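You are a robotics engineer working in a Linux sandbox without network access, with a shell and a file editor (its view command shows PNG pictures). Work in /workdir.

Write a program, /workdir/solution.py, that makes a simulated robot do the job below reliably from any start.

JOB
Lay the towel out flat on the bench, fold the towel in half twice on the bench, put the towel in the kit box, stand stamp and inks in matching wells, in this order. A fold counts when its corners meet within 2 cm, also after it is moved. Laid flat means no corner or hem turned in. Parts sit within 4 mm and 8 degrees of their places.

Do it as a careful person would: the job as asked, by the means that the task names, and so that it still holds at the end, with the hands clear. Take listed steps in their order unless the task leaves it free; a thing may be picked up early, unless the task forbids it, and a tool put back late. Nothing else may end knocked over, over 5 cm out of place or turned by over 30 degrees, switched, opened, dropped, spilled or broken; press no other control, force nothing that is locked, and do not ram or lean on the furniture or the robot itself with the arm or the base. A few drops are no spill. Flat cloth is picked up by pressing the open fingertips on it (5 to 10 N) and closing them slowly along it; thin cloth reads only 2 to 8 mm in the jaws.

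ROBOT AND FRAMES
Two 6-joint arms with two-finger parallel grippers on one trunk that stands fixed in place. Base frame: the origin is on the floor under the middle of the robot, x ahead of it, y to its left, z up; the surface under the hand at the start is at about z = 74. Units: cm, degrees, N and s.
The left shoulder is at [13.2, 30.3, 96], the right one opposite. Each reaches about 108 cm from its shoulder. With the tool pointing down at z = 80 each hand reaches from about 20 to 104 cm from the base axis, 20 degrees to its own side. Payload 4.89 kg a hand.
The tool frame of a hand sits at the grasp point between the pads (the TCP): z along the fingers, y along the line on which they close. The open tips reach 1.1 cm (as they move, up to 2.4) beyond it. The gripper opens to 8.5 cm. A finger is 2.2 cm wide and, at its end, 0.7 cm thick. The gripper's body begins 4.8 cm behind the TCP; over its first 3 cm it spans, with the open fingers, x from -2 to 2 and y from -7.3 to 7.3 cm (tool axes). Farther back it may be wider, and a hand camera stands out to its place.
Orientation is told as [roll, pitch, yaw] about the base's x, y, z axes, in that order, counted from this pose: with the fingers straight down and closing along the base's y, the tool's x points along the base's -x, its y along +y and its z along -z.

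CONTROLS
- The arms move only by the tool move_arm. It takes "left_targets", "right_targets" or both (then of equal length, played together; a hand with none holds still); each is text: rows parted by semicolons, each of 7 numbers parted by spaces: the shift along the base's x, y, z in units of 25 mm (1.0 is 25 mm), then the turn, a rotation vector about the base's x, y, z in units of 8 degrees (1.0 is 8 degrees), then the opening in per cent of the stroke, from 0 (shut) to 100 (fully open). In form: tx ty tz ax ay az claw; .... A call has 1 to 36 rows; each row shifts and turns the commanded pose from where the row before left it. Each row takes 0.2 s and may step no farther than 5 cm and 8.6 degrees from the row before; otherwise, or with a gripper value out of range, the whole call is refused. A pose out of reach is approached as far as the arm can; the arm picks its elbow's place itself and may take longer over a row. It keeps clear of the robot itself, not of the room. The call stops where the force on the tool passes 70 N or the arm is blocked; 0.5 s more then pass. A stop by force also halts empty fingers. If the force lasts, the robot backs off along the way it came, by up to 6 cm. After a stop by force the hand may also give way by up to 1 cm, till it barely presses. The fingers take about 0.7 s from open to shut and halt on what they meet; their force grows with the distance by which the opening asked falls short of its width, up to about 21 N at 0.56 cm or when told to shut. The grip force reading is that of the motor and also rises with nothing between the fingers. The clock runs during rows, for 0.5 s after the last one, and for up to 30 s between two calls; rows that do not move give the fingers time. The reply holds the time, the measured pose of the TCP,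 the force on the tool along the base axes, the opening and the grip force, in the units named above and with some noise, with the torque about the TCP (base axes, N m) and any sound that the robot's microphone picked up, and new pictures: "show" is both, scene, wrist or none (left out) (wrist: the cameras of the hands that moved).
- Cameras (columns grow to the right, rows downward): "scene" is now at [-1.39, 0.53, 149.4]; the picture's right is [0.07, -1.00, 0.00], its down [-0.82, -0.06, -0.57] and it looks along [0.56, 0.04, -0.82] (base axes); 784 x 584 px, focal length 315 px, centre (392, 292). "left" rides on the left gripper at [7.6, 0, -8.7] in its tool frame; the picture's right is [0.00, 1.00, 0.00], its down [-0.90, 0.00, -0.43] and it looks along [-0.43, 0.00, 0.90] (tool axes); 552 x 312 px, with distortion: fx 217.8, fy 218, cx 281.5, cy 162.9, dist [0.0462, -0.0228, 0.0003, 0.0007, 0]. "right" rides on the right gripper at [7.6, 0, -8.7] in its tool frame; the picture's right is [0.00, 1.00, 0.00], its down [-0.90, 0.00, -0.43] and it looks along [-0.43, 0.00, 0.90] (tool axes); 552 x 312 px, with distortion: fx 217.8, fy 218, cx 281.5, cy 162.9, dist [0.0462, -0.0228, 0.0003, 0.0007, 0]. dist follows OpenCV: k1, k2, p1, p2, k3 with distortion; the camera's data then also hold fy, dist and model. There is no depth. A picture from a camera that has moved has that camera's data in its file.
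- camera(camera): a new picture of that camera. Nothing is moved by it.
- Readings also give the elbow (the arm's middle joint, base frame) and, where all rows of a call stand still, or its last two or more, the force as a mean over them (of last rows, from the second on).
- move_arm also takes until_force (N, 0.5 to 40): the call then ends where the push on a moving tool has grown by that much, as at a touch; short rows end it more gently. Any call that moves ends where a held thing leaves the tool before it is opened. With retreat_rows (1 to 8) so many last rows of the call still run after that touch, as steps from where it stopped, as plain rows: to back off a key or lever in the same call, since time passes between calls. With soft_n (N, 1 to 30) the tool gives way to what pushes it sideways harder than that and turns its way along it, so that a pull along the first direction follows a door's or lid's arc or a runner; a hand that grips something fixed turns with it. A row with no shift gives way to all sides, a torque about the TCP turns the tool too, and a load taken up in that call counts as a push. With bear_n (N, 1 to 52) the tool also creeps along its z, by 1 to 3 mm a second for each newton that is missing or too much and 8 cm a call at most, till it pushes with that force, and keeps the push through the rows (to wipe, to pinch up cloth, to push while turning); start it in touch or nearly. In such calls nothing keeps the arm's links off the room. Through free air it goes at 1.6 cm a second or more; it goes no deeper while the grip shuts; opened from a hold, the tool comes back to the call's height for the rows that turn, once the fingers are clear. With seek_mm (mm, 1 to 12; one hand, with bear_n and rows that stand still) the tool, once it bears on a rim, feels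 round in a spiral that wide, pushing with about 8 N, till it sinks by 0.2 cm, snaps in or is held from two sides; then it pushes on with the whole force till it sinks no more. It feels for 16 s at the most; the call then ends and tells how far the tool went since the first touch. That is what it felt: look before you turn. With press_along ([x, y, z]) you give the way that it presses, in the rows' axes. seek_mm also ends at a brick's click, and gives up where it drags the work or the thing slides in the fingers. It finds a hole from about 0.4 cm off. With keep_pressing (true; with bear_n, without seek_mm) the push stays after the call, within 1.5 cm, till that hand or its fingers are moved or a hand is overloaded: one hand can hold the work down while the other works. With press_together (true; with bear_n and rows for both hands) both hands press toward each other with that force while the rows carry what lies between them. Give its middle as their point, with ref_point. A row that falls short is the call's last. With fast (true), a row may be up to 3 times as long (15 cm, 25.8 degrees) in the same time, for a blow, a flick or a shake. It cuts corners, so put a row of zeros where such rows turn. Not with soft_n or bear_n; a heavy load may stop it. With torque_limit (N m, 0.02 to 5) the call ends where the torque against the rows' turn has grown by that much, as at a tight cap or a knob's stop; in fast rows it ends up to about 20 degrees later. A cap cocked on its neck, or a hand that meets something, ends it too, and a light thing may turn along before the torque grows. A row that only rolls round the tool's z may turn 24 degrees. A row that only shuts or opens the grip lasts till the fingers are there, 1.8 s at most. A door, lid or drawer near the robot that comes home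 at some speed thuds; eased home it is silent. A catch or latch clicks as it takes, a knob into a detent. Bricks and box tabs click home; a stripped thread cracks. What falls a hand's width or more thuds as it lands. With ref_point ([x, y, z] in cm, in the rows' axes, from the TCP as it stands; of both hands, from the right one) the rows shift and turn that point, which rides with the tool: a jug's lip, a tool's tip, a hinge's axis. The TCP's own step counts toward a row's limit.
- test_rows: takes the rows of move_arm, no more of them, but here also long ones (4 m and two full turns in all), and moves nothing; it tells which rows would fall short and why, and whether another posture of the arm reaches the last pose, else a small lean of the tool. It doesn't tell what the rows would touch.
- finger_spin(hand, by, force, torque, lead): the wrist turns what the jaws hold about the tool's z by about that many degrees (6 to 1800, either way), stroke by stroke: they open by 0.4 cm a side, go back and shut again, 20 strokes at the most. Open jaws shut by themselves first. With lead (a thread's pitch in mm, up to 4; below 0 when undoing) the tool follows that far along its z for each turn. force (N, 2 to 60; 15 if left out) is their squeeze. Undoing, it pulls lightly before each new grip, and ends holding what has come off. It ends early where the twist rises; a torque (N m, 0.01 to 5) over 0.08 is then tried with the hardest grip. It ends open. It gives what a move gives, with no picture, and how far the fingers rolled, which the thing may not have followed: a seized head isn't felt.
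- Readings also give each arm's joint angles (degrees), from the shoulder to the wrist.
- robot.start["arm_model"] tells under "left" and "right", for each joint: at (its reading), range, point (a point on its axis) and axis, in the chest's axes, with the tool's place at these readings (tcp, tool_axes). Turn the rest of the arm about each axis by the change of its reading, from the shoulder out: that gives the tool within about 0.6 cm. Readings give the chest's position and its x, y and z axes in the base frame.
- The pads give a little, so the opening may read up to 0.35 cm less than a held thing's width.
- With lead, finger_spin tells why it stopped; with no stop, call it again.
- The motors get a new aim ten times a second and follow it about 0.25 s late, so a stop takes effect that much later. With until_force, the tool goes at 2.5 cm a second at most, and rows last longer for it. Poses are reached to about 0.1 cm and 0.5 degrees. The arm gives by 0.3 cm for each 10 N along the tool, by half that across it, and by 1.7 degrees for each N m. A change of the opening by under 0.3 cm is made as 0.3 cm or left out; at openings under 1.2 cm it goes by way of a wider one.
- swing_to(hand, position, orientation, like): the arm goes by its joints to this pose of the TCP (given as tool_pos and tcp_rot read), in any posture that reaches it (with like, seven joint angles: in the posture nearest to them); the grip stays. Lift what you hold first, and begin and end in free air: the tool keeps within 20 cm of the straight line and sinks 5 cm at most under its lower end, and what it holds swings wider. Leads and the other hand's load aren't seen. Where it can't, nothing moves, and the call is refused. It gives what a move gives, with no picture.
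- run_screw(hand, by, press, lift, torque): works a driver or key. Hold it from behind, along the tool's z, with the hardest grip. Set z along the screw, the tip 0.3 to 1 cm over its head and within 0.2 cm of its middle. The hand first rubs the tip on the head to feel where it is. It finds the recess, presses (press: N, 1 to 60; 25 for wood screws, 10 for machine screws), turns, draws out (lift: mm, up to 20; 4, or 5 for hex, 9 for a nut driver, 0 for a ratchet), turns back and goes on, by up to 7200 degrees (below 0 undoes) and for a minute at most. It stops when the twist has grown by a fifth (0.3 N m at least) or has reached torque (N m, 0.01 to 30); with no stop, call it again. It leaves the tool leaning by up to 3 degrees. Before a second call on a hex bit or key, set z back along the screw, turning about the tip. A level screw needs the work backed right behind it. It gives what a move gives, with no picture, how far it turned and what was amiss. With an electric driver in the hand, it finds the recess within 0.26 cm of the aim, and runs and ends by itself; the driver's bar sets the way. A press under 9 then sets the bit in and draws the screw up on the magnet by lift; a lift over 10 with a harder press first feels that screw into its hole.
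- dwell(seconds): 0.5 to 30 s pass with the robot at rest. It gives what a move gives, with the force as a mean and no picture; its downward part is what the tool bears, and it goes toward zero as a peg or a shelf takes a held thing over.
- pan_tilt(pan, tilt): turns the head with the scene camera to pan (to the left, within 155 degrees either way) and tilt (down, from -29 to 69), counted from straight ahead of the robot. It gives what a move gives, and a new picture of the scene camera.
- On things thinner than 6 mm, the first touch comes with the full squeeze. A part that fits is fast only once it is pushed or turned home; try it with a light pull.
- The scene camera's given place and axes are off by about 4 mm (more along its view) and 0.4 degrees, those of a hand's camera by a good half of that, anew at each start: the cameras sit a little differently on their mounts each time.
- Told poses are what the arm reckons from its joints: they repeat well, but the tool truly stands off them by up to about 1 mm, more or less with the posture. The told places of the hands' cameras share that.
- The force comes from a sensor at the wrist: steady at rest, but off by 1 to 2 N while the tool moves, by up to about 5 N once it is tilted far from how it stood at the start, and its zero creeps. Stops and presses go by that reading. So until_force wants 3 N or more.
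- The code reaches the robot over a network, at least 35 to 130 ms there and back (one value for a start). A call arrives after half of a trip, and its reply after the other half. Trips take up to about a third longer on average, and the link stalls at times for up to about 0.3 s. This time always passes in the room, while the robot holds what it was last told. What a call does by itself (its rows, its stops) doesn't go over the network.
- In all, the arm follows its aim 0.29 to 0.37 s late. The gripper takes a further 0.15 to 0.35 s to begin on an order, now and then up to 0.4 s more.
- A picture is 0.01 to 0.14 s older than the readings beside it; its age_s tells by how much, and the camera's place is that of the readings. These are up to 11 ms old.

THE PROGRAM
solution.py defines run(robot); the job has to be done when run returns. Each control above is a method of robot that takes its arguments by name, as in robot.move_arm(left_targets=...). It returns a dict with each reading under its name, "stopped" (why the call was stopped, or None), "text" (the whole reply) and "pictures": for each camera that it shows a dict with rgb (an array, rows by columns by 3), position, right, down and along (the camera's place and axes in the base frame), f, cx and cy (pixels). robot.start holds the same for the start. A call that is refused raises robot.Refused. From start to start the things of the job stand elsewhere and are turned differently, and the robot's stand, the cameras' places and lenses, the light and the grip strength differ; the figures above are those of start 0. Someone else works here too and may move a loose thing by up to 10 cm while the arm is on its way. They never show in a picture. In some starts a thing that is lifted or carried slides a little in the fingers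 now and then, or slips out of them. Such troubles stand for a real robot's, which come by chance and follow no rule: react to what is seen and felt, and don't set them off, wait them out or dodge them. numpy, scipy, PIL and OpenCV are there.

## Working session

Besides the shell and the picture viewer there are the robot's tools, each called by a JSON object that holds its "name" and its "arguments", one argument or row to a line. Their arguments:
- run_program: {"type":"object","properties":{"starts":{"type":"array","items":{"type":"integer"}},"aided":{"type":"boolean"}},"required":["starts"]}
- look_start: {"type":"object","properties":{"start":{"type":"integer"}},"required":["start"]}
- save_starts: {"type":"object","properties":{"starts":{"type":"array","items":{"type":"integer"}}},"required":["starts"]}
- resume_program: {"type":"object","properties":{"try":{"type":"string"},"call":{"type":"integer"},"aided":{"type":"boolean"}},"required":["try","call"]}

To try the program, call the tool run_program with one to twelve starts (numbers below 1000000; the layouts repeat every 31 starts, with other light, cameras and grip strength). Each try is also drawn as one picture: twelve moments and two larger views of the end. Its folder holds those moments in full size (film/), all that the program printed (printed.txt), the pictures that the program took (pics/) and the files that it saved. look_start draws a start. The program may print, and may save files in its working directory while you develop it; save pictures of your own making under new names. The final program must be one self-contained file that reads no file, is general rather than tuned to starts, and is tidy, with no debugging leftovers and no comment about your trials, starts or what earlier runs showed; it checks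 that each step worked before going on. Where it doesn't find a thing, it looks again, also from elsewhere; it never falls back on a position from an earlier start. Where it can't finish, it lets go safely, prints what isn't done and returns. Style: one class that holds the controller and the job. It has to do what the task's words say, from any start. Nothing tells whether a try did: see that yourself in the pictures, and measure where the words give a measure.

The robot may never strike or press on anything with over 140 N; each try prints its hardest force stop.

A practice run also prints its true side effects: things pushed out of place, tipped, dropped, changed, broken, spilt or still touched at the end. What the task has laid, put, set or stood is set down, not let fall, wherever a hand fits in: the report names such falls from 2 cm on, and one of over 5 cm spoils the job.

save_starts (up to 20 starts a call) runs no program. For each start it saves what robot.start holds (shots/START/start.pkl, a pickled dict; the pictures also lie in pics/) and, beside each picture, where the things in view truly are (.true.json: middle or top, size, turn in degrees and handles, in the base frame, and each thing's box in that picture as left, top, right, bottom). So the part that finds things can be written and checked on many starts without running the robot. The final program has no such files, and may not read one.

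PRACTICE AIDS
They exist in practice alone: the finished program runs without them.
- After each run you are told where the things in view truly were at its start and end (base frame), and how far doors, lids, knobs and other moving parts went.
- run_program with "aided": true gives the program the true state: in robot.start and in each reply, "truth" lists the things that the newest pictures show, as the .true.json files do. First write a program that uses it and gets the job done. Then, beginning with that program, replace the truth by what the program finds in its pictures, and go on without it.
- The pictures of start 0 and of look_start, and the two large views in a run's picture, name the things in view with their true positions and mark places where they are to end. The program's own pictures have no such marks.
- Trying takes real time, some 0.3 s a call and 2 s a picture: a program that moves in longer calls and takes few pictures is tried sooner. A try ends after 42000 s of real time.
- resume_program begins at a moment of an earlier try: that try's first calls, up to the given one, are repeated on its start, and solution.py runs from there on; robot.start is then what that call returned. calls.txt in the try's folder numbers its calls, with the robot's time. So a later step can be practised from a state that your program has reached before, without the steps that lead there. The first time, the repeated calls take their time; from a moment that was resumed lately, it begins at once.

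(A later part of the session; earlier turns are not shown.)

```bash
cd /workdir; for s in 3 7 12 17; do echo == $s; grep "GAP [fb][2x]\|>> w\|>> BOX" runs/043_start$s/log.txt | sed -n '4,$p' | sed 's/03\/12.*02\/13 [0-9.]* [0-9.]*//; s/  */ /g' | cut -c4-130; done; ls runs/043_start3/*.png; rm -f tmp/a.png; python3 dev/seq.py 043_start3:150:300 043_start7:147:300 043_start12:153:300 043_start17:160:300
```

```text
== 3
GAP f2.see 150 03/12 1.7 0.4 [1.4, 0.1, -0.9] [0.1, 0.3, -0.2] top 1.6
BOX 150 [17. 47.8 17.4 47.3] [0. 0.4 0.1 0.8] 0.6
GAP f2.pin 155 03/12 1.8 1.7 [1.5, 0.1, -0.9] [-0.6, -0.7, -1.4] top 5.0
w ('l', 0.45, 4.8, 2)
GAP f2.hold 158 [[0.0,0.0,0.0],[-2.8,7.1,1.3],[-0.3,4.0,2.5],[-1.5,-0.1,0.9]] top 5.0
w ('l', 0.45, 0)
GAP f2.rel 162 [[0.0,0.0,0.0],[-1.4,5.5,1.5],[-0.2,-0.1,1.7],[-1.4,-0.2,0.2]] top 2.9
GAP f2.br 169 [[0.0,0.0,0.0],[-1.5,5.1,2.6],[-0.1,-0.2,1.7],[-1.3,-0.2,0.2]] top 2.8
GAP f2.br 175 [[0.0,0.0,0.0],[-0.5,-0.5,1.1],[0.0,-0.4,1.0],[-1.2,-0.3,0.2]] top 2.2
GAP bx.see 181 [[0.0,0.0,0.0],[-0.5,-0.5,1.1],[0.0,-0.4,1.0],[-1.2,-0.3,0.2]] top 2.2
BOX 181 [17.6 24.8 17.3 23.8] [0.3 0.4 0.4 0.2] 0.5
GAP bx.pin 187 [[0.0,0.0,0.0],[-0.5,-0.4,1.1],[0.0,-0.3,1.1],[-1.2,-0.2,0.2]] top 5.7
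w ('r', 0.36, 5.0, 4)
GAP bx.see 196 [[0.0,0.0,0.0],[-0.5,-0.5,1.1],[0.0,-0.4,1.1],[-1.2,-0.3,0.2]] top 2.8
BOX 196 [17.5 23.8 17.4 23. ] [0.3 0.2 0.4 0.4] 0.8
GAP bx.pin 202 [[0.0,0.0,0.0],[-0.5,-0.4,1.2],[-0.1,-0.3,1.1],[-1.2,-0.3,0.2]] top 6.1
w ('r', 0.92, 5.8, 3)
GAP bx.hold 205 [[0.0,0.0,0.5],[-1.8,0.8,1.8],[-1.6,0.8,1.7],[-1.6,0.1,0.7]] top 5.4
w ('r', 0.92, 0)
GAP bx.rel 209 [[0.0,0.0,0.5],[-1.7,0.7,1.8],[-1.5,0.7,1.7],[-1.6,-0.0,0.7]] top 5.6
GAP bx.see 214 [[0.0,0.0,0.5],[-1.7,0.7,1.8],[-1.5,0.7,1.7],[-1.6,-0.0,0.7]] top 5.6
BOX 214 [23.2 18.7 23.3 17.7] [1.1 0.1 0. 0. ] 0.9
== 7
GAP f2.see 147 03/12 1.5 0.8 [1.2, 0.5, -0.7] [-0.5, 0.6, 0.0] top 1.8
BOX 147 [17.2 48. 17.5 47.9] [0.4 1. 0.6 0.8] 1.1
GAP f2.pin 152 03/12 1.5 1.9 [1.2, 0.5, -0.7] [-1.8, 0.4, -0.3] top 5.0
w ('l', 0.74, 4.8, 2)
GAP f2.hold 156 [[0.0,0.0,0.0],[-2.2,5.1,0.7],[-0.7,4.7,1.1],[-1.2,-0.5,0.7]] top 5.3
w ('l', 0.43, 0)
GAP f2.rel 160 [[0.0,0.0,0.0],[-1.3,0.3,2.2],[0.0,-0.2,1.9],[-1.1,-0.6,0.2]] top 3.7
GAP f2.br 167 [[0.0,0.0,0.0],[-0.5,0.2,1.9],[0.2,-0.5,1.4],[-1.0,-0.5,0.0]] top 2.2
GAP f2.br 173 [[0.0,0.0,0.0],[-0.4,0.1,1.8],[0.2,-0.5,1.2],[-1.0,-0.6,0.0]] top 2.2
GAP bx.see 179 [[0.0,0.0,0.0],[-0.4,0.1,1.8],[0.2,-0.5,1.2],[-1.0,-0.6,0.0]] top 2.2
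BOX 179 [17.4 24.7 17.8 24.4] [0.3 0.3 0.7 0.3] 0.5
GAP bx.pin 185 [[0.0,0.0,0.0],[-0.4,0.1,1.9],[0.3,-0.4,1.3],[-1.0,-0.5,0.0]] top 5.8
w ('r', 0.35, 5.0, 4)
GAP bx.see 194 [[0.0,0.0,0.0],[-0.4,0.1,1.8],[0.3,-0.5,1.2],[-1.0,-0.6,0.0]] top 2.8
BOX 194 [17.2 24. 18.1 22.8] [0.1 0.4 0.7 0.4] 1.2
GAP bx.pin 200 [[0.0,0.0,0.0],[-0.4,0.1,1.8],[0.3,-0.4,1.3],[-0.9,-0.6,0.0]] top 5.9
w ('r', 0.97, 5.8, 3)
GAP bx.hold 203 [[0.0,0.0,0.5],[-1.9,-1.0,2.3],[0.1,-0.8,1.9],[0.1,-0.8,0.7]] top 4.7
w ('r', 0.82, 0)
GAP bx.rel 207 [[0.0,0.0,0.5],[-2.0,-1.0,2.3],[0.1,-0.8,1.9],[0.0,-0.8,0.7]] top 4.0
GAP bx.see 212 [[0.0,0.0,0.5],[-2.0,-1.0,2.3],[0.1,-0.8,1.9],[0.0,-0.8,0.7]] top 4.0
BOX 212 [24.3 17.4 23. 18.3] [1. 0.4 0.3 0.5] 1.0
== 12
GAP f2.see 153 03/12 0.2 1.3 [0.0, -0.1, 0.2] [-0.7, -0.5, 1.0] top 1.4
BOX 153 [17.2 47.8 17. 47.1] [0.3 0.2 0.6 0.6] 0.8
GAP f2.pin 158 03/12 0.2 2.2 [0.0, -0.1, 0.2] [0.2, 0.3, 2.2] top 5.4
w ('l', 0.32, 4.8, 2)
GAP f2.hold 162 [[0.0,0.0,0.2],[-1.1,6.0,3.6],[-1.0,6.7,0.8],[0.0,0.0,0.0]] top 4.5
w ('l', 0.27, 0)
GAP f2.rel 166 [[0.4,0.9,0.2],[0.0,0.0,0.0],[-0.1,-0.1,1.4],[0.4,1.0,0.0]] top 2.1
GAP f2.br 173 [[0.4,0.9,0.2],[0.0,0.0,0.0],[-0.1,-0.1,1.4],[0.4,1.0,0.0]] top 2.1
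GAP f2.br 179 [[0.4,1.0,0.2],[0.0,0.0,0.0],[-0.1,-0.1,1.3],[0.4,1.0,0.0]] top 2.1
GAP bx.see 185 [[0.4,1.0,0.2],[0.0,0.0,0.0],[-0.1,-0.1,1.3],[0.4,1.0,0.0]] top 2.1
BOX 185 [17.5 23.8 17.3 24.3] [0.1 0.2 0.2 0.3] 0.3
GAP bx.pin 191 [[0.4,1.0,0.2],[0.0,0.0,0.0],[-0.1,-0.1,1.4],[0.3,1.0,0.0]] top 5.8
w ('r', 0.35, 5.0, 11)
GAP bx.see 200 [[0.4,0.9,0.2],[0.0,0.0,0.0],[-0.1,-0.2,1.4],[0.3,0.9,0.0]] top 3.5
BOX 200 [17.7 23.5 17.4 21.1] [0.1 1. 0.3 0.5] 2.4
GAP bx.pin 206 [[0.5,0.8,0.2],[0.0,0.0,0.0],[0.0,0.0,1.3],[0.4,0.8,0.0]] top 7.4
w ('r', 0.57, 5.8, 10)
GAP bx.hold 210 [[0.1,0.0,0.7],[0.0,-0.4,0.8],[-0.8,-0.9,2.6],[0.0,0.0,0.5]] top 6.7
w ('r', 0.41, 0)
GAP bx.rel 214 [[0.1,0.1,0.7],[0.0,-0.4,0.8],[-0.8,-0.9,2.6],[0.0,0.0,0.5]] top 4.3
GAP bx.see 219 [[0.1,0.1,0.7],[0.0,-0.4,0.8],[-0.8,-0.9,2.6],[0.0,0.0,0.5]] top 4.3
BOX 219 [23.2 18.1 23.9 16.9] [0.5 0.5 1. 0.1] 0.9
== 17
GAP f2.see 164 03/12 2.4 2.0 [-0.7, 2.1, 1.0] [-1.0, -1.4, 1.1] top 1.8
BOX 164 [17.3 47.4 16.9 48.3] [0.4 0.3 0.3 1.2] 1.0
GAP f2.pin 170 03/12 5.2 2.1 [1.1, 3.2, 3.9] [-1.0, -1.5, 1.1] top 5.6
w ('l', 0.29, 4.8, 2)
GAP f2.hold 173 [[-1.0,-2.7,1.1],[-1.0,-1.4,1.1],[0.0,0.0,0.0],[-4.1,-10.2,0.4]] top 4.8
w ('l', 0.29, 0)
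GAP f2.rel 177 [[-0.4,-3.0,1.0],[-0.7,-1.3,0.7],[0.0,0.0,0.0],[-4.8,-9.1,0.5]] top 3.4
GAP f2.br 183 [[-0.4,-2.9,1.0],[-0.7,-1.2,0.6],[0.0,0.0,0.0],[-5.0,-9.0,0.5]] top 2.9
GAP f2.br 189 [[-0.1,-2.8,0.6],[-0.3,-1.1,0.2],[0.0,0.0,0.0],[-4.9,-9.0,0.6]] top 3.0
GAP bx.see 195 [[-0.1,-2.8,0.6],[-0.3,-1.1,0.2],[0.0,0.0,0.0],[-4.9,-9.0,0.6]] top 3.0
BOX 195 [17.2 23.8 17.6 24.7] [0.4 0.2 0.3 0.1] 0.4
GAP bx.pin 200 [[-0.2,-2.8,0.7],[-0.4,-1.1,0.2],[0.0,0.0,0.0],[-4.9,-8.9,0.6]] top 5.9
w ('l', 0.81, 5.0, 4)
GAP bx.hold 205 [[0.0,0.0,1.5],[1.6,-0.8,1.9],[3.3,1.0,2.3],[0.2,-1.5,2.0]] top 3.9
w ('l', 0.81, 0)
GAP bx.rel 209 [[0.0,0.0,1.5],[1.6,-0.8,1.9],[3.3,1.0,2.2],[0.2,-1.5,2.0]] top 4.3
GAP bx.see 214 [[0.0,0.0,1.5],[1.6,-0.8,1.9],[3.3,1.0,2.2],[0.2,-1.5,2.0]] top 4.3
BOX 214 [24.6 16.8 26.2 17.9] [1.8 1. 0.2 1.8] 1.7
runs/043_start3/film.png
runs/043_start3/v011.png
runs/043_start3/v025.png
runs/043_start3/v045.png
runs/043_start3/v073.png
runs/043_start3/v086.png
runs/043_start3/v098.png
runs/043_start3/v139.png
runs/043_start3/v145.png
runs/043_start3/v150.png
runs/043_start3/v181.png
runs/043_start3/v196.png
runs/043_start3/v214.png
```

View /workdir/tmp/a.png

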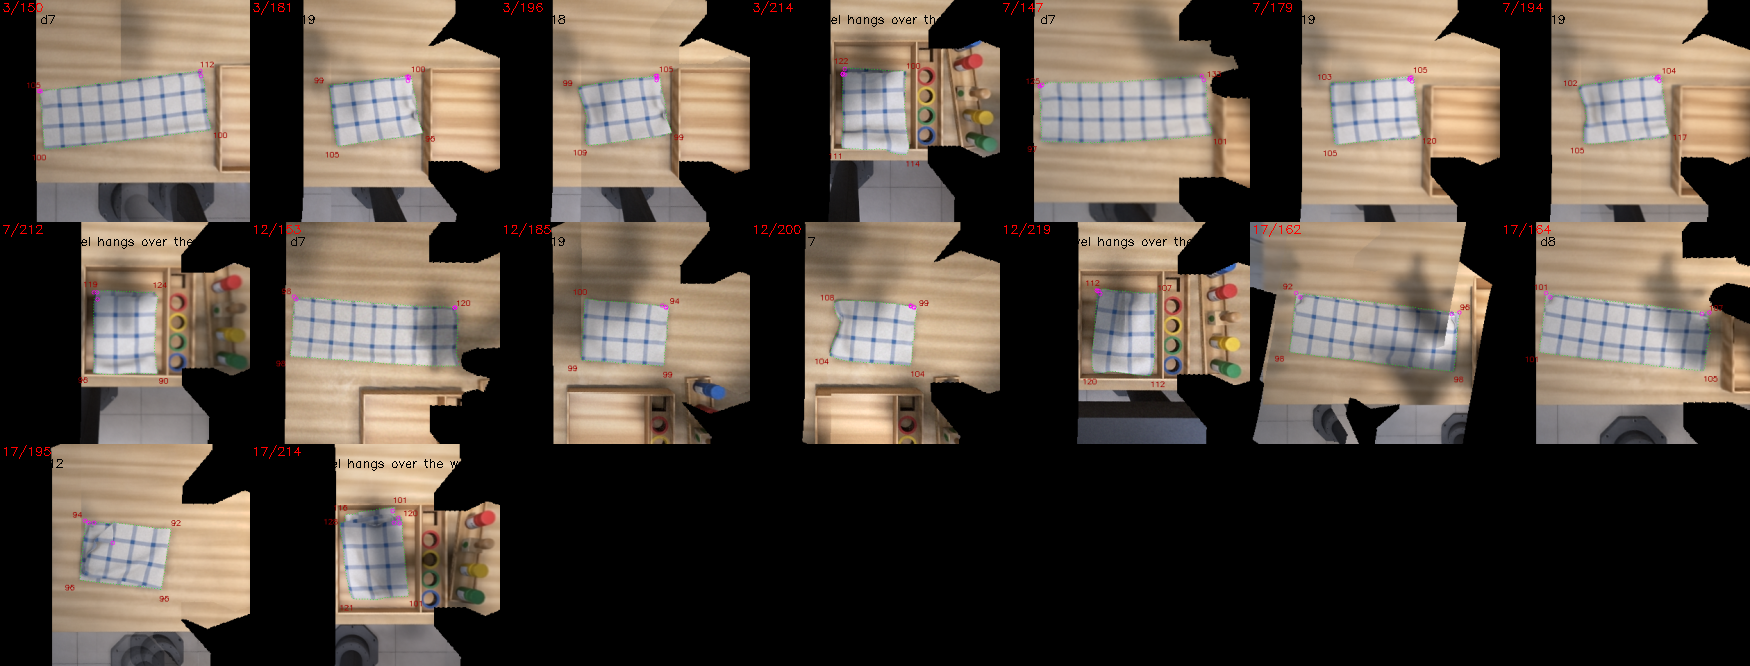

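```bash
cd /workdir; ls -d tmp/src_*; for r in $(ls runs | sed 's/_start.*//' | uniq | tail -26); do f=$(ls -d runs/${r}_* | head -1); n=$(cat runs/${r}_*/log.txt 2>/dev/null| grep -c "GAP f2.rel"); echo "$r n=$n $(awk '/def (crosswise_plans|fold_crosswise|plan_crosswise)/{p=1} /def box_towel/{p=0} p' $f/solution.py | grep -m1 "edge_grip\|grips_on\|plan_grips" | sed 's/^ *//' | cut -c1-150)"; done; cat NOTES* 2>/dev/null | head
```

```text
tmp/src_016
tmp/src_029
tmp/src_031
tmp/src_035
tmp/src_038
tmp/src_039
tmp/src_040
018 n=0 grips = self.plan_grips({hand: self.turning(corners[side][end], self.heading(goals[hand].out))
019 n=0 grips = self.plan_grips({hand: self.turning(corners[side][end], self.heading(goals[hand].out))
020 n=0 grips = self.plan_grips({hand: self.turning(corners[side][end], self.heading(goals[hand].out))
021 n=0 grips = self.plan_grips({hand: self.turning(corners[side][end], self.heading(goals[hand].out))
022 n=0 grips = self.plan_grips({hand: self.turning(corners[side][end], self.heading(goals[hand].out))
023 n=0 grips = self.plan_grips({hand: self.turning(corners[side][end], self.heading(goals[hand].out))
024 n=0 grips = self.plan_grips({hand: self.turning(corners[side][end], self.heading(goals[hand].out))
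025 n=0 grips = self.plan_grips({hand: self.turning(corners[side][end], self.heading(goals[hand].out))
026 n=0 grips = self.plan_grips({hand: self.turning(corners[side][end], self.heading(goals[hand].out))
027 n=0 grips = self.plan_grips({hand: self.turning(corners[side][end], self.heading(goals[hand].out))
028 n=0 grips = self.plan_grips({hand: self.turning(corners[side][end], self.heading(goals[hand].out))
029 n=0 grips = self.plan_grips({hand: self.turning(corners[side][end], self.heading(goals[hand].out))
030 n=0 grip = self.edge_grip(hand, ends[end], out, bite, 2 * LAYER)
031 n=4 grip = self.edge_grip(hand, ends[end], out, bite, 2 * LAYER)
032 n=0 grip = self.edge_grip(hand, ends[end], out, bite, 2 * LAYER)
033 n=0 grip = self.edge_grip(hand, ends[end], out, bite, 2 * LAYER)
034 n=9 grip = self.edge_grip(hand, ends[end], out, bite, 2 * LAYER)
035 n=0 grip = self.edge_grip(hand, ends[end], out, bite, 2 * LAYER)
036 n=0 grip = self.edge_grip(hand, ends[end], out, bite, 2 * LAYER)
037 n=0 grip = self.edge_grip(hand, ends[end], out, bite, 2 * LAYER)
038 n=8 grip = self.edge_grip(hand, ends[end], out, bite, 2 * LAYER)
039 n=0 grip = self.edge_grip(hand, ends[end], out, bite, 2 * LAYER)
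040 n=7 grip = self.edge_grip(hand, ends[end], out, bite, 2 * LAYER)
041 n=0 grip = self.edge_grip(hand, ends[end], out, bite, 2 * LAYER)
042 n=0 grip = self.edge_grip(hand, ends[end], out, bite, 2 * LAYER)
043 n=4 grip = self.edge_grip(hand, ends[end], out, bite, 2 * LAYER)
```

```bash
cd /workdir; cat > tmp/ch2.py <<'EOF'
from chain import *
tail=lambda x,z:[[(-13-x)/6,(3-z)/6]]*6+[[-2,-2]]
def mk(s,r):
    e=np.array(s)+np.sum(r,0); return np.array(s,float),np.array(r+tail(*e),float)
S={'slow':mk([23.7,33.7],[[-1,-.7],[-2,-1.4],[-2,-1.4]]+[[-2,-1.5]]*9),
   'n':mk([23.7,35],[[-4.8,-1],[-4,-2.8],[-3.6,-3.3],[-3.6,-3.3],[-3.6,-3.3]]),
   'C1':mk([23.7,35],[[-14,-5],[-8,-8],[-3,-4]]),
   'C2':mk([23.7,36],[[-14,-4],[-10,-10],[-3,-6]]),
   'A1':mk([10,37],[[14,0],[0,0],[-13,-7],[-8,-8],[-3,-4]]),
   'A2':mk([0,37],[[12,0],[12,0],[-11,-8],[-8,-8],[-3,-4]]),
   'A3':mk([0,39],[[12,0],[12,0],[0,-2],[-10,-11],[-8,-8],[-3,-4]])}
for n,(s,r) in S.items():
    o=[]
    for kw in(dict(drag=.5),dict(drag=3),dict(drag=.3,qd=.035),dict(drag=.5,tau=(.2,.04))):
        o.append(' '.join('%4.1f'%(lambda X:X[-1,0]-X[0,0])(sim(r,s,hook=h,**kw)[0][-1]) for h in(70,-35,-55,-75,-95)))
    print('%4s'%n,' | '.join(o))
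EOF
cd tmp; time python3 ch2.py
```

```text
slow 32.1 27.8 27.8 27.8 27.8 | 32.1 27.8 27.8 27.8 27.8 | 32.1 27.8 27.8 27.8 27.8 | 32.1 27.8 27.8 27.8 27.8
   n 29.9 32.1 32.1 27.8 26.8 | 32.1 32.1 32.1 27.8 27.8 | 32.1 32.1 32.1 27.8 27.8 | 30.7 32.1 31.9 27.8 25.9
  C1 27.3 26.7 26.8 26.9 27.0 | 30.0 29.2 29.5 29.8 30.0 | 28.2 28.2 28.2 28.2 28.2 | 28.3 27.9 28.0 28.1 28.2
  C2 25.4 23.5 23.5 24.9 25.0 | 28.2 28.2 28.2 28.2 28.2 | 28.2 28.2 28.2 28.2 28.2 | 26.5 25.8 26.0 26.2 26.2
  A1 22.2 21.6 21.5 21.7 21.7 | 30.4 28.6 29.1 29.5 29.8 | 28.2 28.2 28.2 28.2 28.2 | 23.5 23.0 23.1 23.4 23.4
  A2 27.8 27.8 27.8 27.8 27.8 | 32.1 32.1 32.1 32.1 32.1 | 32.1 32.1 32.1 32.1 32.1 | 29.6 27.8 27.7 27.7 27.7
  A3 28.8 29.0 29.0 29.0 29.0 | 32.1 32.1 32.1 32.1 32.1 | 32.1 32.1 32.1 32.1 32.1 | 30.4 30.4 30.4 30.4 30.5
real	0m55.193s
user	0m55.074s
sys	0m0.016s
```

```bash
cd /workdir/tmp; cat > ch2.py <<'EOF'
from chain import *
from multiprocessing import Pool
tail=lambda x,z:[[(-13-x)/6,(3-z)/6]]*6+[[-2,-2]]
def mk(s,r):
    e=np.array(s)+np.sum(r,0); return np.array(s,float),np.array(r+tail(*e),float)
S={'n1':mk([23.7,33.7],[[-4.5,-2],[-3.8,-3.2],[-3.7,-3.2],[-3.7,-3.2],[-3.7,-3.2]]),
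   'n2':mk([23.7,35],[[-4.5,-2],[-3.6,-3.4],[-3.6,-3.4],[-3.7,-3.2],[-3.7,-3.2]]),
   'C3':mk([23.7,34],[[-9,-6],[-3,-4],[-3,-3],[-3,-3]]),
   'C4':mk([23.7,34.5],[[-12,-8],[-2,-4],[-3,-3]]),
   'C5':mk([23.7,36],[[-12,-8],[-2,-5.5],[-3,-3]]),
   'C6':mk([23.7,34],[[-7.5,-5],[-6,-6],[-3,-3]])}
def f(n):
    s,r=S[n]; o=[]
    for kw in(dict(drag=.5),dict(drag=3),dict(drag=.5,tau=(.2,.04))):
        o.append(' '.join((lambda X:'%4.1f'%(X[-1,0]-X[0,0]) if X[-1,0]>X[-2,0] else 'TUCK')(sim(r,s,hook=h,**kw)[0][-1]) for h in(0,-50,-70,-90,-115)))
    return '%4s '%n+' | '.join(o)
print('\n'.join(Pool(2).map(f,S)))
EOF
OMP_NUM_THREADS=1 python3 ch2.py
```

```text
  n1 32.1 32.1 32.1 32.1 TUCK | TUCK 32.1 32.1 TUCK TUCK | 32.1 32.1 32.1 32.0 TUCK
  n2 32.1 32.1 32.1 TUCK TUCK | 32.1 32.1 32.1 TUCK TUCK | 32.1 32.1 32.1 TUCK TUCK
  C3 TUCK 32.1 32.1 TUCK TUCK | TUCK TUCK TUCK TUCK TUCK | TUCK 32.1 32.1 32.1 TUCK
  C4 TUCK 32.1 32.1 32.1 32.1 | TUCK TUCK TUCK TUCK TUCK | TUCK 32.0 32.0 32.0 32.0
  C5 32.1 32.1 32.1 32.1 32.1 | 32.1 32.1 32.1 32.1 32.1 | 32.1 32.1 32.1 32.1 32.1
  C6 TUCK TUCK TUCK TUCK TUCK | TUCK TUCK TUCK TUCK TUCK | 32.1 TUCK TUCK TUCK TUCK
```

```bash
cd /workdir/tmp; python3 - <<'EOF'
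s=open('ch2.py').read()
a=s.index("S={"); b=s.index("def f(")
s=s[:a]+"""S={}
for z in(35,36.5,38,40):
    S['C%.0f'%z]=mk([23.7,z],[[-12,-7],[-4,-7],[-3,-4]])
for z in(35,36.5,38,40):
    S['D%.0f'%z]=mk([23.7,z],[[-9,-5],[-6,-8],[-3,-4]])
"""+s[b:].replace("(0,-50,-70,-90,-115)","(0,-50,-80,-115)")
open('ch2.py','w').write(s)
EOF
OMP_NUM_THREADS=1 python3 ch2.py
```

```text
 C35 32.1 32.1 32.1 32.1 | 32.1 32.1 32.1 TUCK | 32.1 32.1 32.0 32.0
 C36 27.8 32.1 32.1 32.1 | 32.1 32.1 32.1 32.1 | 31.2 32.1 32.1 32.1
 C38 30.8 30.5 29.3 29.9 | 32.1 32.1 32.1 32.1 | 30.2 30.0 32.0 32.0
 C40 27.4 27.7 28.2 28.3 | 32.1 32.1 32.1 32.1 | 28.0 28.2 28.4 28.3
 D35 32.1 32.1 32.1 32.1 | 32.1 32.1 32.0 TUCK | 32.1 32.0 32.0 32.0
 D36 32.1 32.1 32.1 32.1 | 32.1 32.1 32.1 32.1 | 32.1 32.1 32.1 32.1
 D38 31.3 32.1 32.1 32.1 | 32.1 32.1 32.1 32.1 | 31.6 32.0 32.1 32.0
 D40 28.3 28.2 28.2 28.2 | 32.1 32.1 32.1 32.1 | 27.4 28.4 28.3 TUCK
```

```bash
cd /workdir; cat > dev/bx.py <<'EOF'
# corner stack (toward crease, toward hems' outside, z) by layer, before the pinch and in the box
import sys,glob,re; sys.path.insert(0,'dev'); from t5 import *
def frame(t,yaw):
    K=np.array(t['own_corners']); u=np.array([-np.sin(yaw),np.cos(yaw),0]); d=np.array(t['centre'])-K.mean(0); u*=np.sign(u@d); v=np.array([-u[1],u[0],0]); v*=-np.sign(v@d)
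    return K@np.array([u,v,[0,0,1]]).T
for pre in sys.argv[1:]:
  for run in sorted(glob.glob('runs/'+pre+'*'),key=lambda r:int(r.split('start')[1])):
    R={r[0]:r for r in recs(run)}; L=open(run+'/log.txt').read().split('\n'); T=lambda n:R[n][3]['towel']; KK=lambda n:np.array(T(n)['own_corners'])
    for i,l in enumerate(L):
        if not l.startswith('>> GAP bx.rel'): continue
        last=lambda tag:int([m for m in L[:i+1] if m.startswith('>> GAP '+tag)][-1].split()[3])
        try: a,b,c,d=map(last,('f1.pin','f2.pin','bx.pin','bx.rel'))
        except IndexError: continue
        m1=np.argsort(KK(a)[:,2])[2:]; m2=np.argsort(np.linalg.norm(KK(c)-KK(b),axis=1))[2:]
        order=sorted(range(4),key=lambda k:(3-(k in m1)) if k in m2 else (k in m1))
        h=min(('left','right'),key=lambda h:abs(R[c][2][h+'_grip_width']-.6)); o=[]
        for n,m in((last('bx.see'),c),(d,d)):
            K=frame(T(n),np.radians(R[m][2][h+'_tcp_rot'][2]))[order]; K-=K[0]; D=K[:,None]-K
            o.append(' '.join('%4.1f,%4.1f,%3.1f'%tuple(k) for k in K[1:])+' =%.1f/%.1f'%(np.linalg.norm(D[...,:2],axis=2).max(),np.linalg.norm(D,axis=2).max()))
        print(run[5:8],'%2s'%run[14:],d,R[c][2][h+'_grip_width'],' > '.join(o))
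EOF
python3 dev/bx.py 031 034 038 040 043
```

```text
031  1 219 0.3 -1.4,-0.7,-0.7 -2.4,-1.1,-0.2 -2.6,-0.2,-1.1 =2.6/2.8 > -1.7,-0.8,-0.5 -4.3,-1.3,0.2 -4.8,-0.6,-0.8 =4.8/4.9
031  2 507 0.24  3.0, 2.5,-0.3  1.7, 5.7,0.5  1.1, 5.7,-0.6 =5.9/6.0 >  2.9, 2.3,-1.9  1.1, 5.4,-1.3  0.8, 5.4,-2.4 =5.5/6.0
031  8 226 0.24  0.1,-1.2,-0.2  1.2, 0.2,-0.4  2.2, 0.7,0.8 =2.8/3.0 > -0.3,-1.3,-0.1  1.2, 0.2,-1.0  3.2, 1.0,0.0 =4.2/4.2
034  7 340 0.23 -2.0,-1.6,-0.4 -0.3,-1.1,0.0  0.3,-0.8,0.0 =2.6/2.6 > -1.8,-1.6,-0.5 -0.9,-0.8,0.0 -0.5,-0.5,-0.1 =2.4/2.5
034  9 250 0.36 -1.9,-3.7,-1.1 -1.2,-0.3,-0.7 -0.1, 0.9,-1.3 =5.0/5.0 > -1.0,-4.1,-0.6 -1.4,-1.2,0.6 -0.9, 0.1,-0.7 =4.2/4.3
034  9 496 0.31 -5.5, 1.5,-0.7 -2.5, 2.9,-0.5 -3.5, 3.0,-0.7 =5.7/5.7 > -5.5, 1.1,-0.6 -2.5, 2.5,-0.4 -3.3, 2.5,-0.6 =5.6/5.7
034 16 159 0.19 -1.5,-1.8,-0.5  0.2,-2.2,-0.6  0.8,-2.0,-0.8 =2.3/2.4 > -2.5,-1.9,0.6 -1.2,-2.4,-0.2 -0.7,-2.2,-0.5 =3.1/3.2
034 16 403 1.09 -0.7, 0.1,-0.2  0.9,-0.8,-0.5  0.7,-0.5,-0.7 =1.8/1.9 > -1.6,-0.3,0.5 -0.2,-0.9,-0.3 -0.7,-0.7,-0.5 =1.6/1.7
034 29 553 0.55  0.1, 0.4,1.0  1.5, 0.2,0.2  1.1,-0.1,0.2 =1.5/1.6 >  1.5, 1.2,1.2  1.4, 0.6,0.2  0.9, 0.4,0.2 =1.9/2.3
038  1 216 1.06  1.6,-0.9,0.2 -1.5,-1.3,0.3 -1.9,-0.3,-0.3 =3.6/3.6 >  1.1,-0.6,-0.3 -1.0,-1.1,2.7 -3.8,-0.6,1.2 =4.9/5.1
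038 22 177 0.45 -1.4,-1.9,-1.2  0.5,-0.2,-1.6  0.6,-0.1,-2.0 =2.7/2.8 > -0.6,-2.6,0.9 -0.1,-0.7,-1.2 -0.6,-1.0,-1.0 =2.7/2.9
038 22 336 1.04 -0.6,-0.2,0.0 -1.4,-0.3,0.0 -1.5, 0.3,0.7 =1.5/1.7 >  0.1,-0.2,0.3  0.4,-0.0,0.7  1.3, 0.5,-0.2 =1.4/1.5
038 29 290 0.36 -1.2,-3.4,-0.9  0.5,-6.9,-0.8 -0.7,-0.2,-1.2 =6.9/6.9 > -1.6,-3.4,0.2 -1.1,-6.8,-1.3 -1.6,-0.0,-0.2 =6.9/7.0
040  1 163 0.65  1.0,-3.2,0.2 -0.9, 0.9,0.0  0.8,-0.7,0.6 =4.6/4.6 >  1.8,-1.5,-0.3  0.0, 1.1,0.0  1.9, 1.2,0.2 =3.2/3.2
040  3 186 0.36  0.4, 0.4,0.3 -1.0,-0.3,0.0 -1.0,-0.4,1.4 =1.6/2.0 >  4.9, 3.7,1.5  4.3, 3.5,0.8  5.0, 3.7,2.9 =6.2/6.9
040 12 178 0.57 -0.3,-0.7,0.0 -1.6,-0.7,1.4 -1.4,-3.9,1.2 =4.1/4.3 >  1.8, 0.9,0.0  1.0, 1.0,1.4  2.1,-2.4,1.0 =3.6/3.6
040 16 202 0.48  0.5,-6.1,-0.2 -1.4,-4.5,-0.1  8.0,-2.5,0.2 =9.7/9.7 >  1.7,-5.4,-0.1  0.0,-4.5,0.2  3.7, 3.0,-0.5 =8.6/8.6
040 26 202 0.65  0.7, 0.3,0.1 -0.7, 0.4,0.5  0.2,-0.3,1.2 =1.4/1.5 >  0.8, 0.3,0.1  0.3, 0.7,0.8  1.2, 1.1,1.0 =1.6/1.9
043  3 209 0.92 -0.1,-1.2,0.2 -0.4,-0.1,1.1 -0.4,-0.6,1.1 =1.2/1.5 >  1.6, 0.0,0.2  1.5, 0.7,1.2  1.7, 0.7,1.3 =1.8/2.3
043  7 207 0.97 -0.5,-1.1,0.0 -0.5, 0.2,1.2  0.1,-0.4,1.8 =1.3/2.0 > -0.0,-0.8,0.2 -0.1,-0.8,1.4  2.0,-1.0,1.8 =2.2/2.9
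043 12 214 0.57  0.0, 0.1,0.2 -0.9,-0.2,0.0 -1.1,-0.3,1.4 =1.2/1.8 > -0.1, 0.1,0.2  0.0,-0.4,0.3  0.8,-0.9,2.1 =1.3/2.4
043 17 209 0.81  1.0,-0.4,0.2  2.7,-0.3,0.6  8.6,-5.6,0.6 =10.2/10.3 >  2.0, 1.5,-0.3  3.4, 0.4,-0.7  3.5, 1.9,-0.2 =4.0/4.0
```

```bash
cd /workdir; cp -r src tmp/src_043; cat > tmp/e1.py <<'EOF'
import sys; sys.path.insert(0,'dev')
from ed import *
# quick stroke and more slack
sub('50_towel_hold.py','''        hung = abreast(PAD_SHORT + 6.5, drop + 1.5, span)
        self.carry({hand: [hung[hand]] for hand in HANDS}, step=3.0, ease=6)
''','''        hung = abreast(PAD_SHORT + 6.5, drop + 4.3, span - 0.8)
        self.carry({hand: [hung[hand]] for hand in HANDS}, step=3.0, ease=5)
        sweep = [abreast(PAD_SHORT + ahead, drop + z, span - 0.4) for ahead, z in SWEEP]
        self.play({hand: [np.append(poses[hand][:3], self.pose(hand)[3:]) for poses in sweep]
                   for hand in HANDS}, [1] * len(SWEEP), fast=True)
''')
sub('50_towel_hold.py','''            paths[hand] = self.arc(self.pose(hand), last,
                                   ((0.15, drop - 2.5), (0.6, 0.52 * drop), (0.94, 3.0), (1, 1.0)))
''','''            paths[hand] = self.arc(self.pose(hand), last, ((0.89, 3.0), (1, 1.0)))
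''')
sub('00_head.py','KINK = 1.5','SWEEP = ((-2.5, -0.7), (-8.5, -8.7), (-11.5, -12.7))    # quickly, so that a free hem lands trailing\nKINK = 1.5')
sub('50_towel_hold.py','self.lift(grips, 3.0 if thickness else 1.5, step=1.0)','self.lift(grips, 1.5, step=1.0)')
sub('50_towel_hold.py','return sides < 4.5 and corners < 5 and shape.area > 0.89 * TOWEL_LONG * TOWEL_SHORT','return sides < 2.3 and corners < 4.2')
sub('50_towel_hold.py','grips = None if stuck and not self.lies_open(shape) else','grips = None if stuck and shape.area < 0.9 * TOWEL_AREA else')
sub('50_towel_hold.py','shape.area / (TOWEL_LONG * TOWEL_SHORT)','shape.area / TOWEL_AREA')
sub('50_towel_hold.py','0.65 * TOWEL_LONG * TOWEL_SHORT','0.65 * TOWEL_AREA')
sub('50_towel_hold.py','TOWEL_LONG * TOWEL_SHORT / TOWEL_DIAGONAL','TOWEL_AREA / TOWEL_DIAGONAL')
sub('00_head.py','TOWEL_DIAGONAL =','TOWEL_AREA = TOWEL_LONG * TOWEL_SHORT\nTOWEL_DIAGONAL =')
# fold 1: the stiffer corner stays curled
sub('60_fold.py','''                place = ((goals["left"].point + goals["right"].point) / 2 - INSET * ahead
''','''                inset = INSET - 0.6 * (hand == curled)
                place = ((goals["left"].point + goals["right"].point) / 2 - inset * ahead
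''')
sub('60_fold.py','''        askew = SIDE[min(HANDS, key=self.width)] * max''','''        curled = max(HANDS, key=self.width)
        askew = -SIDE[curled] * max''')
# fold 2: grip nearer the corners
sub('60_fold.py','''            grip = self.edge_grip(hand, ends[end], out, bite, 2 * LAYER)
''','''            grip = self.edge_grip(hand, moving.point - self.wing * moving.ahead, out, bite, 2 * LAYER)
''')
sub('60_fold.py','(self.gap(moving.point, ends[end]) - 0.2) * stack.ahead','(self.wing - 0.2) * stack.ahead')
sub('60_fold.py','edges = [SimpleNamespace(point=middle, out=-out),','edges = [SimpleNamespace(point=ends[OTHER[end]] - 2 * stack.ahead, out=-out),')
sub('00_head.py','CREASE_BITES = (5.0, 5.8, 4.4)','CREASE_BITES = (4.5, 5.2, 5.8)')
method('60_fold.py','box_towel','''    def box_towel(self, heading, tolerance):
        """Take the folded towel by its crease, which lies roughly this way, and lay it in the bay."""
        for bite in CREASE_BITES:
            self.find_box()
            self.mark_obstacles()
            corners = self.box_round(self.inspect(PAD_LONG, PAD_SHORT, tolerance)).corners
            middle = corners.mean(axis=0)
            crease = max((corners + np.roll(corners, 1, axis=0)) / 2, key=self.toward(heading).dot)
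            plan = self.plan_entry(crease, self.unit(crease - middle), bite)
            if plan and self.take_edge(plan.grip, DOUBLED):
                return self.draw_in(plan, tolerance)
        raise RuntimeError("the folded towel could not be picked up")
''')
method('60_fold.py','plan_entry','''    def plan_entry(self, crease, out, bite):
        """A grip on the crease, and the poses behind the box and in its bay; or None."""
        inward = -self.box.along * np.sign(self.box.along @ self.box.bay)
        goal = self.box.bay + (PAD_LONG / 2 - bite) * inward
        turn, plans = self.wrap(self.heading(inward) - self.heading(out)), []
        grips = [self.edge_grip(hand, crease, out, bite, 4 * LAYER) for hand in HANDS]
        for grip, slope in product(filter(None, grips), (25, 15, 5, -5)):
            last = self.at(goal, TRAY_Z + 1.5, grip.pose[3] + turn, -slope * inward)
            behind = self.at(self.box.bay - (BOX_HALF + 6) * inward, BENCH_Z + 1.3, last[3])
            if self.workable(grip.hand, last, 1.6):
                cost = np.hypot(*grip.pose[4:6]) + np.hypot(*self.leaned(grip.hand, behind)[4:6]) - slope / 2
                plans.append(SimpleNamespace(grip=grip, behind=behind, last=last, inward=inward, cost=cost))
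        return min(plans, key=lambda plan: plan.cost, default=None)

    def way_round(self, grip, start, last):
        """A pose by way of which the held towel slides clear of other things."""
        spread = RIM * [PAD_LONG - grip.bite, PAD_SHORT] - [(PAD_LONG - grip.bite) / 2, 0]
        rim = (spread @ [1, 1j]) * (grip.out @ [1, 1j])

        def cost(via):
            poses = np.vstack([np.linspace(start, via, 9)[1:], np.linspace(via, last, 9)[1:]])
            swept = (poses[:, :2] @ [[1], [1j]]) + rim * np.exp(1j * np.radians(poses[:, 3:4] - start[3]))
            room = self.elbow_room(np.dstack([swept.real, swept.imag])).min(axis=1)
            return (self.gap(start, via) + self.gap(via, last) + (np.maximum(4.5 - room, 0) ** 2).sum()
                    + max(self.gap(via, self.arms[grip.hand].base) - 92, 0))

        return min((self.at(start[:2] + by, last[2], yaw) for by in product(range(-12, 37, 4), range(-36, 13, 4))
                    for yaw in np.linspace(start[3], last[3], 4)), key=cost)
''')
method('60_fold.py','draw_in','''    def draw_in(self, plan, tolerance):
        """Slide the towel behind the box and draw it over the wall; hanging would shift its layers."""
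        hand, inward = plan.grip.hand, plan.inward
        slid = [self.way_round(plan.grip, self.pose(hand), plan.behind), plan.behind]
        drawn = [self.shifted(plan.behind, 3 * inward, BENCH_Z + 6.5),
                 self.at(plan.last[:2] - 3 * inward, BENCH_Z + 5, plan.last[3]), plan.last]
        self.make_way(hand, slid + drawn)
        self.carry({hand: slid}, step=1.5, ease=3)
        self.carry({hand: drawn}, step=1.5, ease=3)
        self.release({hand: inward}, draw=2.0)
        self.lay_out([SimpleNamespace(point=self.box.bay + (PAD_LONG / 2 - 0.5) * inward, out=inward)], 4)
        self.towel_near = self.box.bay
        self.find_box()
        shape = self.inspect(PAD_LONG, PAD_SHORT, tolerance + 1.5)
        if self.depth_in_bay(shape.outline).min() < -1.0:
            raise RuntimeError("the towel hangs over the wall of the box")
''')
method('30_survey.py','elbow_room','''    def elbow_room(self, points):
        """How far a point on the bench is from other things, or from slipping off its edge."""
        return np.minimum(self.clearance(points), self.on_bench(points) + 1.2)

    def footing(self, points):
        """The least room round these points, if they are all on the bench or all in the bay."""
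        return max(self.elbow_room(points).min(), self.depth_in_bay(points).min())
''')
sub('50_towel_hold.py','max(self.elbow_room(feet).min(), self.depth_in_bay(feet).min())','self.footing(feet)')
sub('55_smooth.py','self.elbow_room(line).min()','self.footing(line)')
sub('55_smooth.py','''            pose = self.unwound(hand, self.at(points[0], BENCH_Z, heading + turn, lean))
''','''            pose = self.unwound(hand, self.at(points[0], floor, heading + turn, lean))
''')
sub('55_smooth.py','''        for turn in (-90, 90, 0, 180):
''','''        floor = TRAY_Z if self.depth_in_bay(points[0]) > 0 else BENCH_Z
        for turn in (-90, 90, 0, 180):
''')
EOF
python3 tmp/e1.py
cat > dev/x.py <<'EOF'

@guarded
def run(j):
    j.survey(); log('>> @site',j.site.centre,j.site.angle); k0=int(j.box.centre[0]/5+j.box.centre[1]/5)
    for k in range(5):
        j.phase=''; shape=j.lay_flat(); j.wing=(6.5,4.5)[(k+k0)%2]; log('>> FLAT',j.n,round(j.state['time']),'side',j.held_side(shape),'wing',j.wing)
        try:
            j.phase='f1'; hems=j.fold_lengthwise(shape); j.scan(j.find_towel())
            j.phase='f2'; h=j.fold_crosswise(hems,3)
            j.phase='bx'; j.box_towel(h,4); log('>> BOXED',j.n,round(j.state['time']))
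        except RuntimeError as e:
            log('>> ERR',j.n,str(e)[:100]); j.phase=''; j.put_down()
        j.laid=[]; j.phase=''
        try:
            shape=j.find_towel()
            if shape.area<.6*TOWEL_AREA: j.fetch(shape)
        except RuntimeError: j.put_down()
class Late(Exception): pass
_ft=Dev.find_towel
def _limited(self,*a):
    if self.state['time']>(1050 if self.phase else 800): raise Late()
    return _ft(self,*a)
Dev.find_towel=_limited
Dev.limit=1100
def _carry(j,paths,**k):
    KitJob.carry(j,paths,**k)
    if j.phase=='bx': j.picture('scene'); gaps(j,'bx.mv')
Dev.carry=_carry
EOF
dev/build.sh dev/harness.py dev/gaps.py dev/x.py
python3 - <<'EOF'
s=open('/workdir/tmp/fake.py').read()
s=s.replace("j.W=0.19\n","j.W=0.19; j.wing=5.5\n").replace("max()<=2 and","max()<=(6 if 'fast' in k else 2) and")
s=s.replace("    j.same_tip=same\n","""    j.same_tip=same; wr=j.way_round
    def w(g,a,b): v=wr(g,a,b); print('  ',g.hand,g.out,a[[0,1,3,4,5]],v[[0,1,3]],j.leaned(g.hand,b)[[0,1,3,4,5]]); return v
    j.way_round=w
""").replace("o.append(int(100*","(int(100*")
open('/workdir/tmp/fake.py','w').write(s)
EOF
python3 tmp/fake.py 0 1 4 5 8 11 12 15 16 17 22 26 29 2>&1 | tail -40
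```

```text
   right [ 0. -1.] [75.7  9.5 -0.  -0.   6.4] [75.7  9.5 -0. ] [ 64.3  23.8 -90.    0.    0. ]
   right [ 0. -1.] [73.3  9.5 -0.   0.   6.4] [73.3  9.5 -0. ] [ 64.3  23.8 -90.    0.    0. ]
0 [82.  5.] 0.0 799 4.0 [[-1, 24, 7, -10.6], [1, 21, 21, 0.7], 'hangs over', [-1, 21, 6, -15.7], 'hangs over'] True
   right [0. 1.] [59.7 15.5  0.   0.  -6.4] [75.7 11.5 90. ] [ 79.3 -21.2  90.    0.    0. ]
   right [0. 1.] [57.3 15.5  0.   0.  -6.4] [77.3 11.5 90. ] [ 79.3 -21.2  90.    0.    0. ]
1 [66. 20.] 0.0 845 8.3 [[-1, 24, 0, -10.6], [1, 21, 12, 0.7], 'hangs over', [-1, 17, 12, -15.7], 'hangs over'] True
   left [0. 1.] [63.7 29.5 -0.   0.  -6.4] [79.7 29.5 90. ] [84.3 -6.2 90.   0.4 -0.2]
   left [0. 1.] [61.3 29.5  0.   0.  -6.4] [81.3 29.5 90. ] [84.3 -6.2 90.   0.4 -0.2]
4 [70. 34.] 0.0 829 3.8 [[-1, 24, 0, -10.6], [1, 21, 0, 0.7], 'hangs over', [-1, 21, 6, -15.7], 'hangs over'] True
   right [ 0. -1.] [72.7 19.5 -0.  -0.   6.4] [ 92.7 -12.5 -60. ] [ 94.3 -26.2 -90.    0.    0. ]
   right [0. 1.] [70.3 10.5 -0.  -0.  -6.4] [90.3  6.5 90. ] [ 94.3 -26.2  90.    0.    0. ]
5 [79. 15.] 0.0 806 7.1 [[-1, 24, 0, -10.6], [1, 21, 12, 0.7], 'hangs over', [-1, 21, 12, -15.7], 'hangs over'] True
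   left [0.3 1. ] [ 64.7  18.3 -15.   -1.7  -6.2] [64.7 18.3 90. ] [ 64.3 -16.2  90.    0.    0. ]
   left [0.3 1. ] [ 62.4  18.9 -15.   -1.7  -6.2] [62.4 18.9 90. ] [ 64.3 -16.2  90.    0.    0. ]
8 [72. 21.] -15.0 860 2.3 [[-1, 24, 0, -10.6], [1, 21, 21, 0.7], 'hangs over', [-1, 21, 12, -15.7], 'hangs over'] True
   left [ 0. -1.] [70.7  9.5  0.  -0.   6.4] [70.7  9.5  0. ] [ 59.3  -1.2 -90.    0.    0. ]
   left [ 0. -1.] [68.3  9.5  0.  -0.   6.4] [68.3  9.5  0. ] [ 59.3  -1.2 -90.    0.    0. ]
11 [77.  5.] 0.0 797 9.9 [[-1, 24, 14, -10.6], [1, 21, 21, 0.7], 'hangs over', [-1, 21, 6, -15.7], 'hangs over'] True
   right [0. 1.] [70.5 19.5 -0.  10.  -6.4] [70.5 19.5 -0. ] [59.3 18.8 90.   0.   0. ]
   right [0. 1.] [67.3 19.5 -0.  -0.  -6.4] [67.3 19.5 30. ] [59.3 18.8 90.   0.   0. ]
12 [76. 24.] 0.0 798 3.1 [[-1, 24, 7, -10.6], [1, 21, 21, 0.7], 'hangs over', [-1, 21, 0, -15.7], 'hangs over'] True
   right [0. 1.] [73.7 20.5 -0.  14.  -6.4] [89.7 16.5 90. ] [ 94.3 -16.2  90.    0.5   0.2]
   right [0. 1.] [71.2 20.5 -0.  10.  -6.4] [91.2 16.5 90. ] [ 94.3 -16.2  90.    0.5   0.2]
15 [79. 25.] 0.0 791 4.2 [[-1, 24, 0, -10.6], [1, 21, 12, 0.7], 'hangs over', [-1, 21, 12, -15.7], 'hangs over'] True
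   right [ 0. -1.] [80.7 11.5  0.   0.   6.4] [80.7 11.5  0. ] [ 69.3  28.8 -90.    4.6   5.1]
   right [ 0. -1.] [78.3 11.5 -0.  -0.   6.4] [78.3 11.5 -0. ] [ 69.3  28.8 -90.    4.6   5.1]
16 [87.  7.] 0.0 761 5.7 [[-1, 24, 0, -10.6], [1, 20, 20, 0.7], 'hangs over', [-1, 21, 6, -15.7], 'hangs over'] True
   left [0.1 1. ] [77.3 24.  -5.  -0.6 -6.4] [93.3 24.  90. ] [ 98.8 -10.9  90.   36.5 -20.8]
   left [0.1 1. ] [75.  24.3 -5.  -0.6 -6.4] [95.  24.3 90. ] [ 98.8 -10.9  90.   36.5 -20.8]
17 [84. 28.] -5.0 869 7.1 [[-1, 24, 0, -10.6], [1, 16, 0, 0.7], 'hangs over', [-1, 21, 12, -15.7], 'hangs over'] True
   left [0.5 0.9] [ 70.3  51.2 -30.   -3.2  -5.5] [70.3 55.2 90. ] [74.3 18.8 90.   0.   0. ]
   left [0.5 0.9] [ 68.2  52.4 -30.   -3.2  -5.5] [72.2 56.4 90. ] [74.3 18.8 90.   0.   0. ]
22 [78. 52.] -30.0 998 3.0 [[-1, 20, 14, -10.6], [1, 3, -1, 0.7], 'hangs over', [-1, 21, 21, -15.7], 'hangs over'] False
   left [0.3 1. ] [ 69.7  23.3 -15.   -1.7  -6.2] [69.7 23.3 90. ] [ 69.3 -11.2  90.    0.    0. ]
   left [0.3 1. ] [ 67.4  23.9 -15.   -1.7  -6.2] [67.4 23.9 90. ] [ 69.3 -11.2  90.    0.    0. ]
26 [77. 26.] -15.0 863 3.9 [[-1, 24, 0, -10.6], [1, 20, 21, 0.7], 'hangs over', [-1, 21, 12, -15.7], 'hangs over'] True
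   right [0. 1.] [63.7 -9.5 -0.   0.  -6.4] [ 79.7 -13.5  90. ] [ 84.3 -46.2  90.    0.    0. ]
   right [ 0. -1.] [61.3 -0.5 -0.   0.   6.4] [ 81.3 -28.5 -60. ] [ 84.3 -46.2 -90.    0.    0. ]
29 [70. -5.] 0.0 801 5.3 [[-1, 24, 0, -10.6], [1, 21, 12, 0.7], 'hangs over', [-1, 21, 12, -15.7], 'hangs over'] True
```

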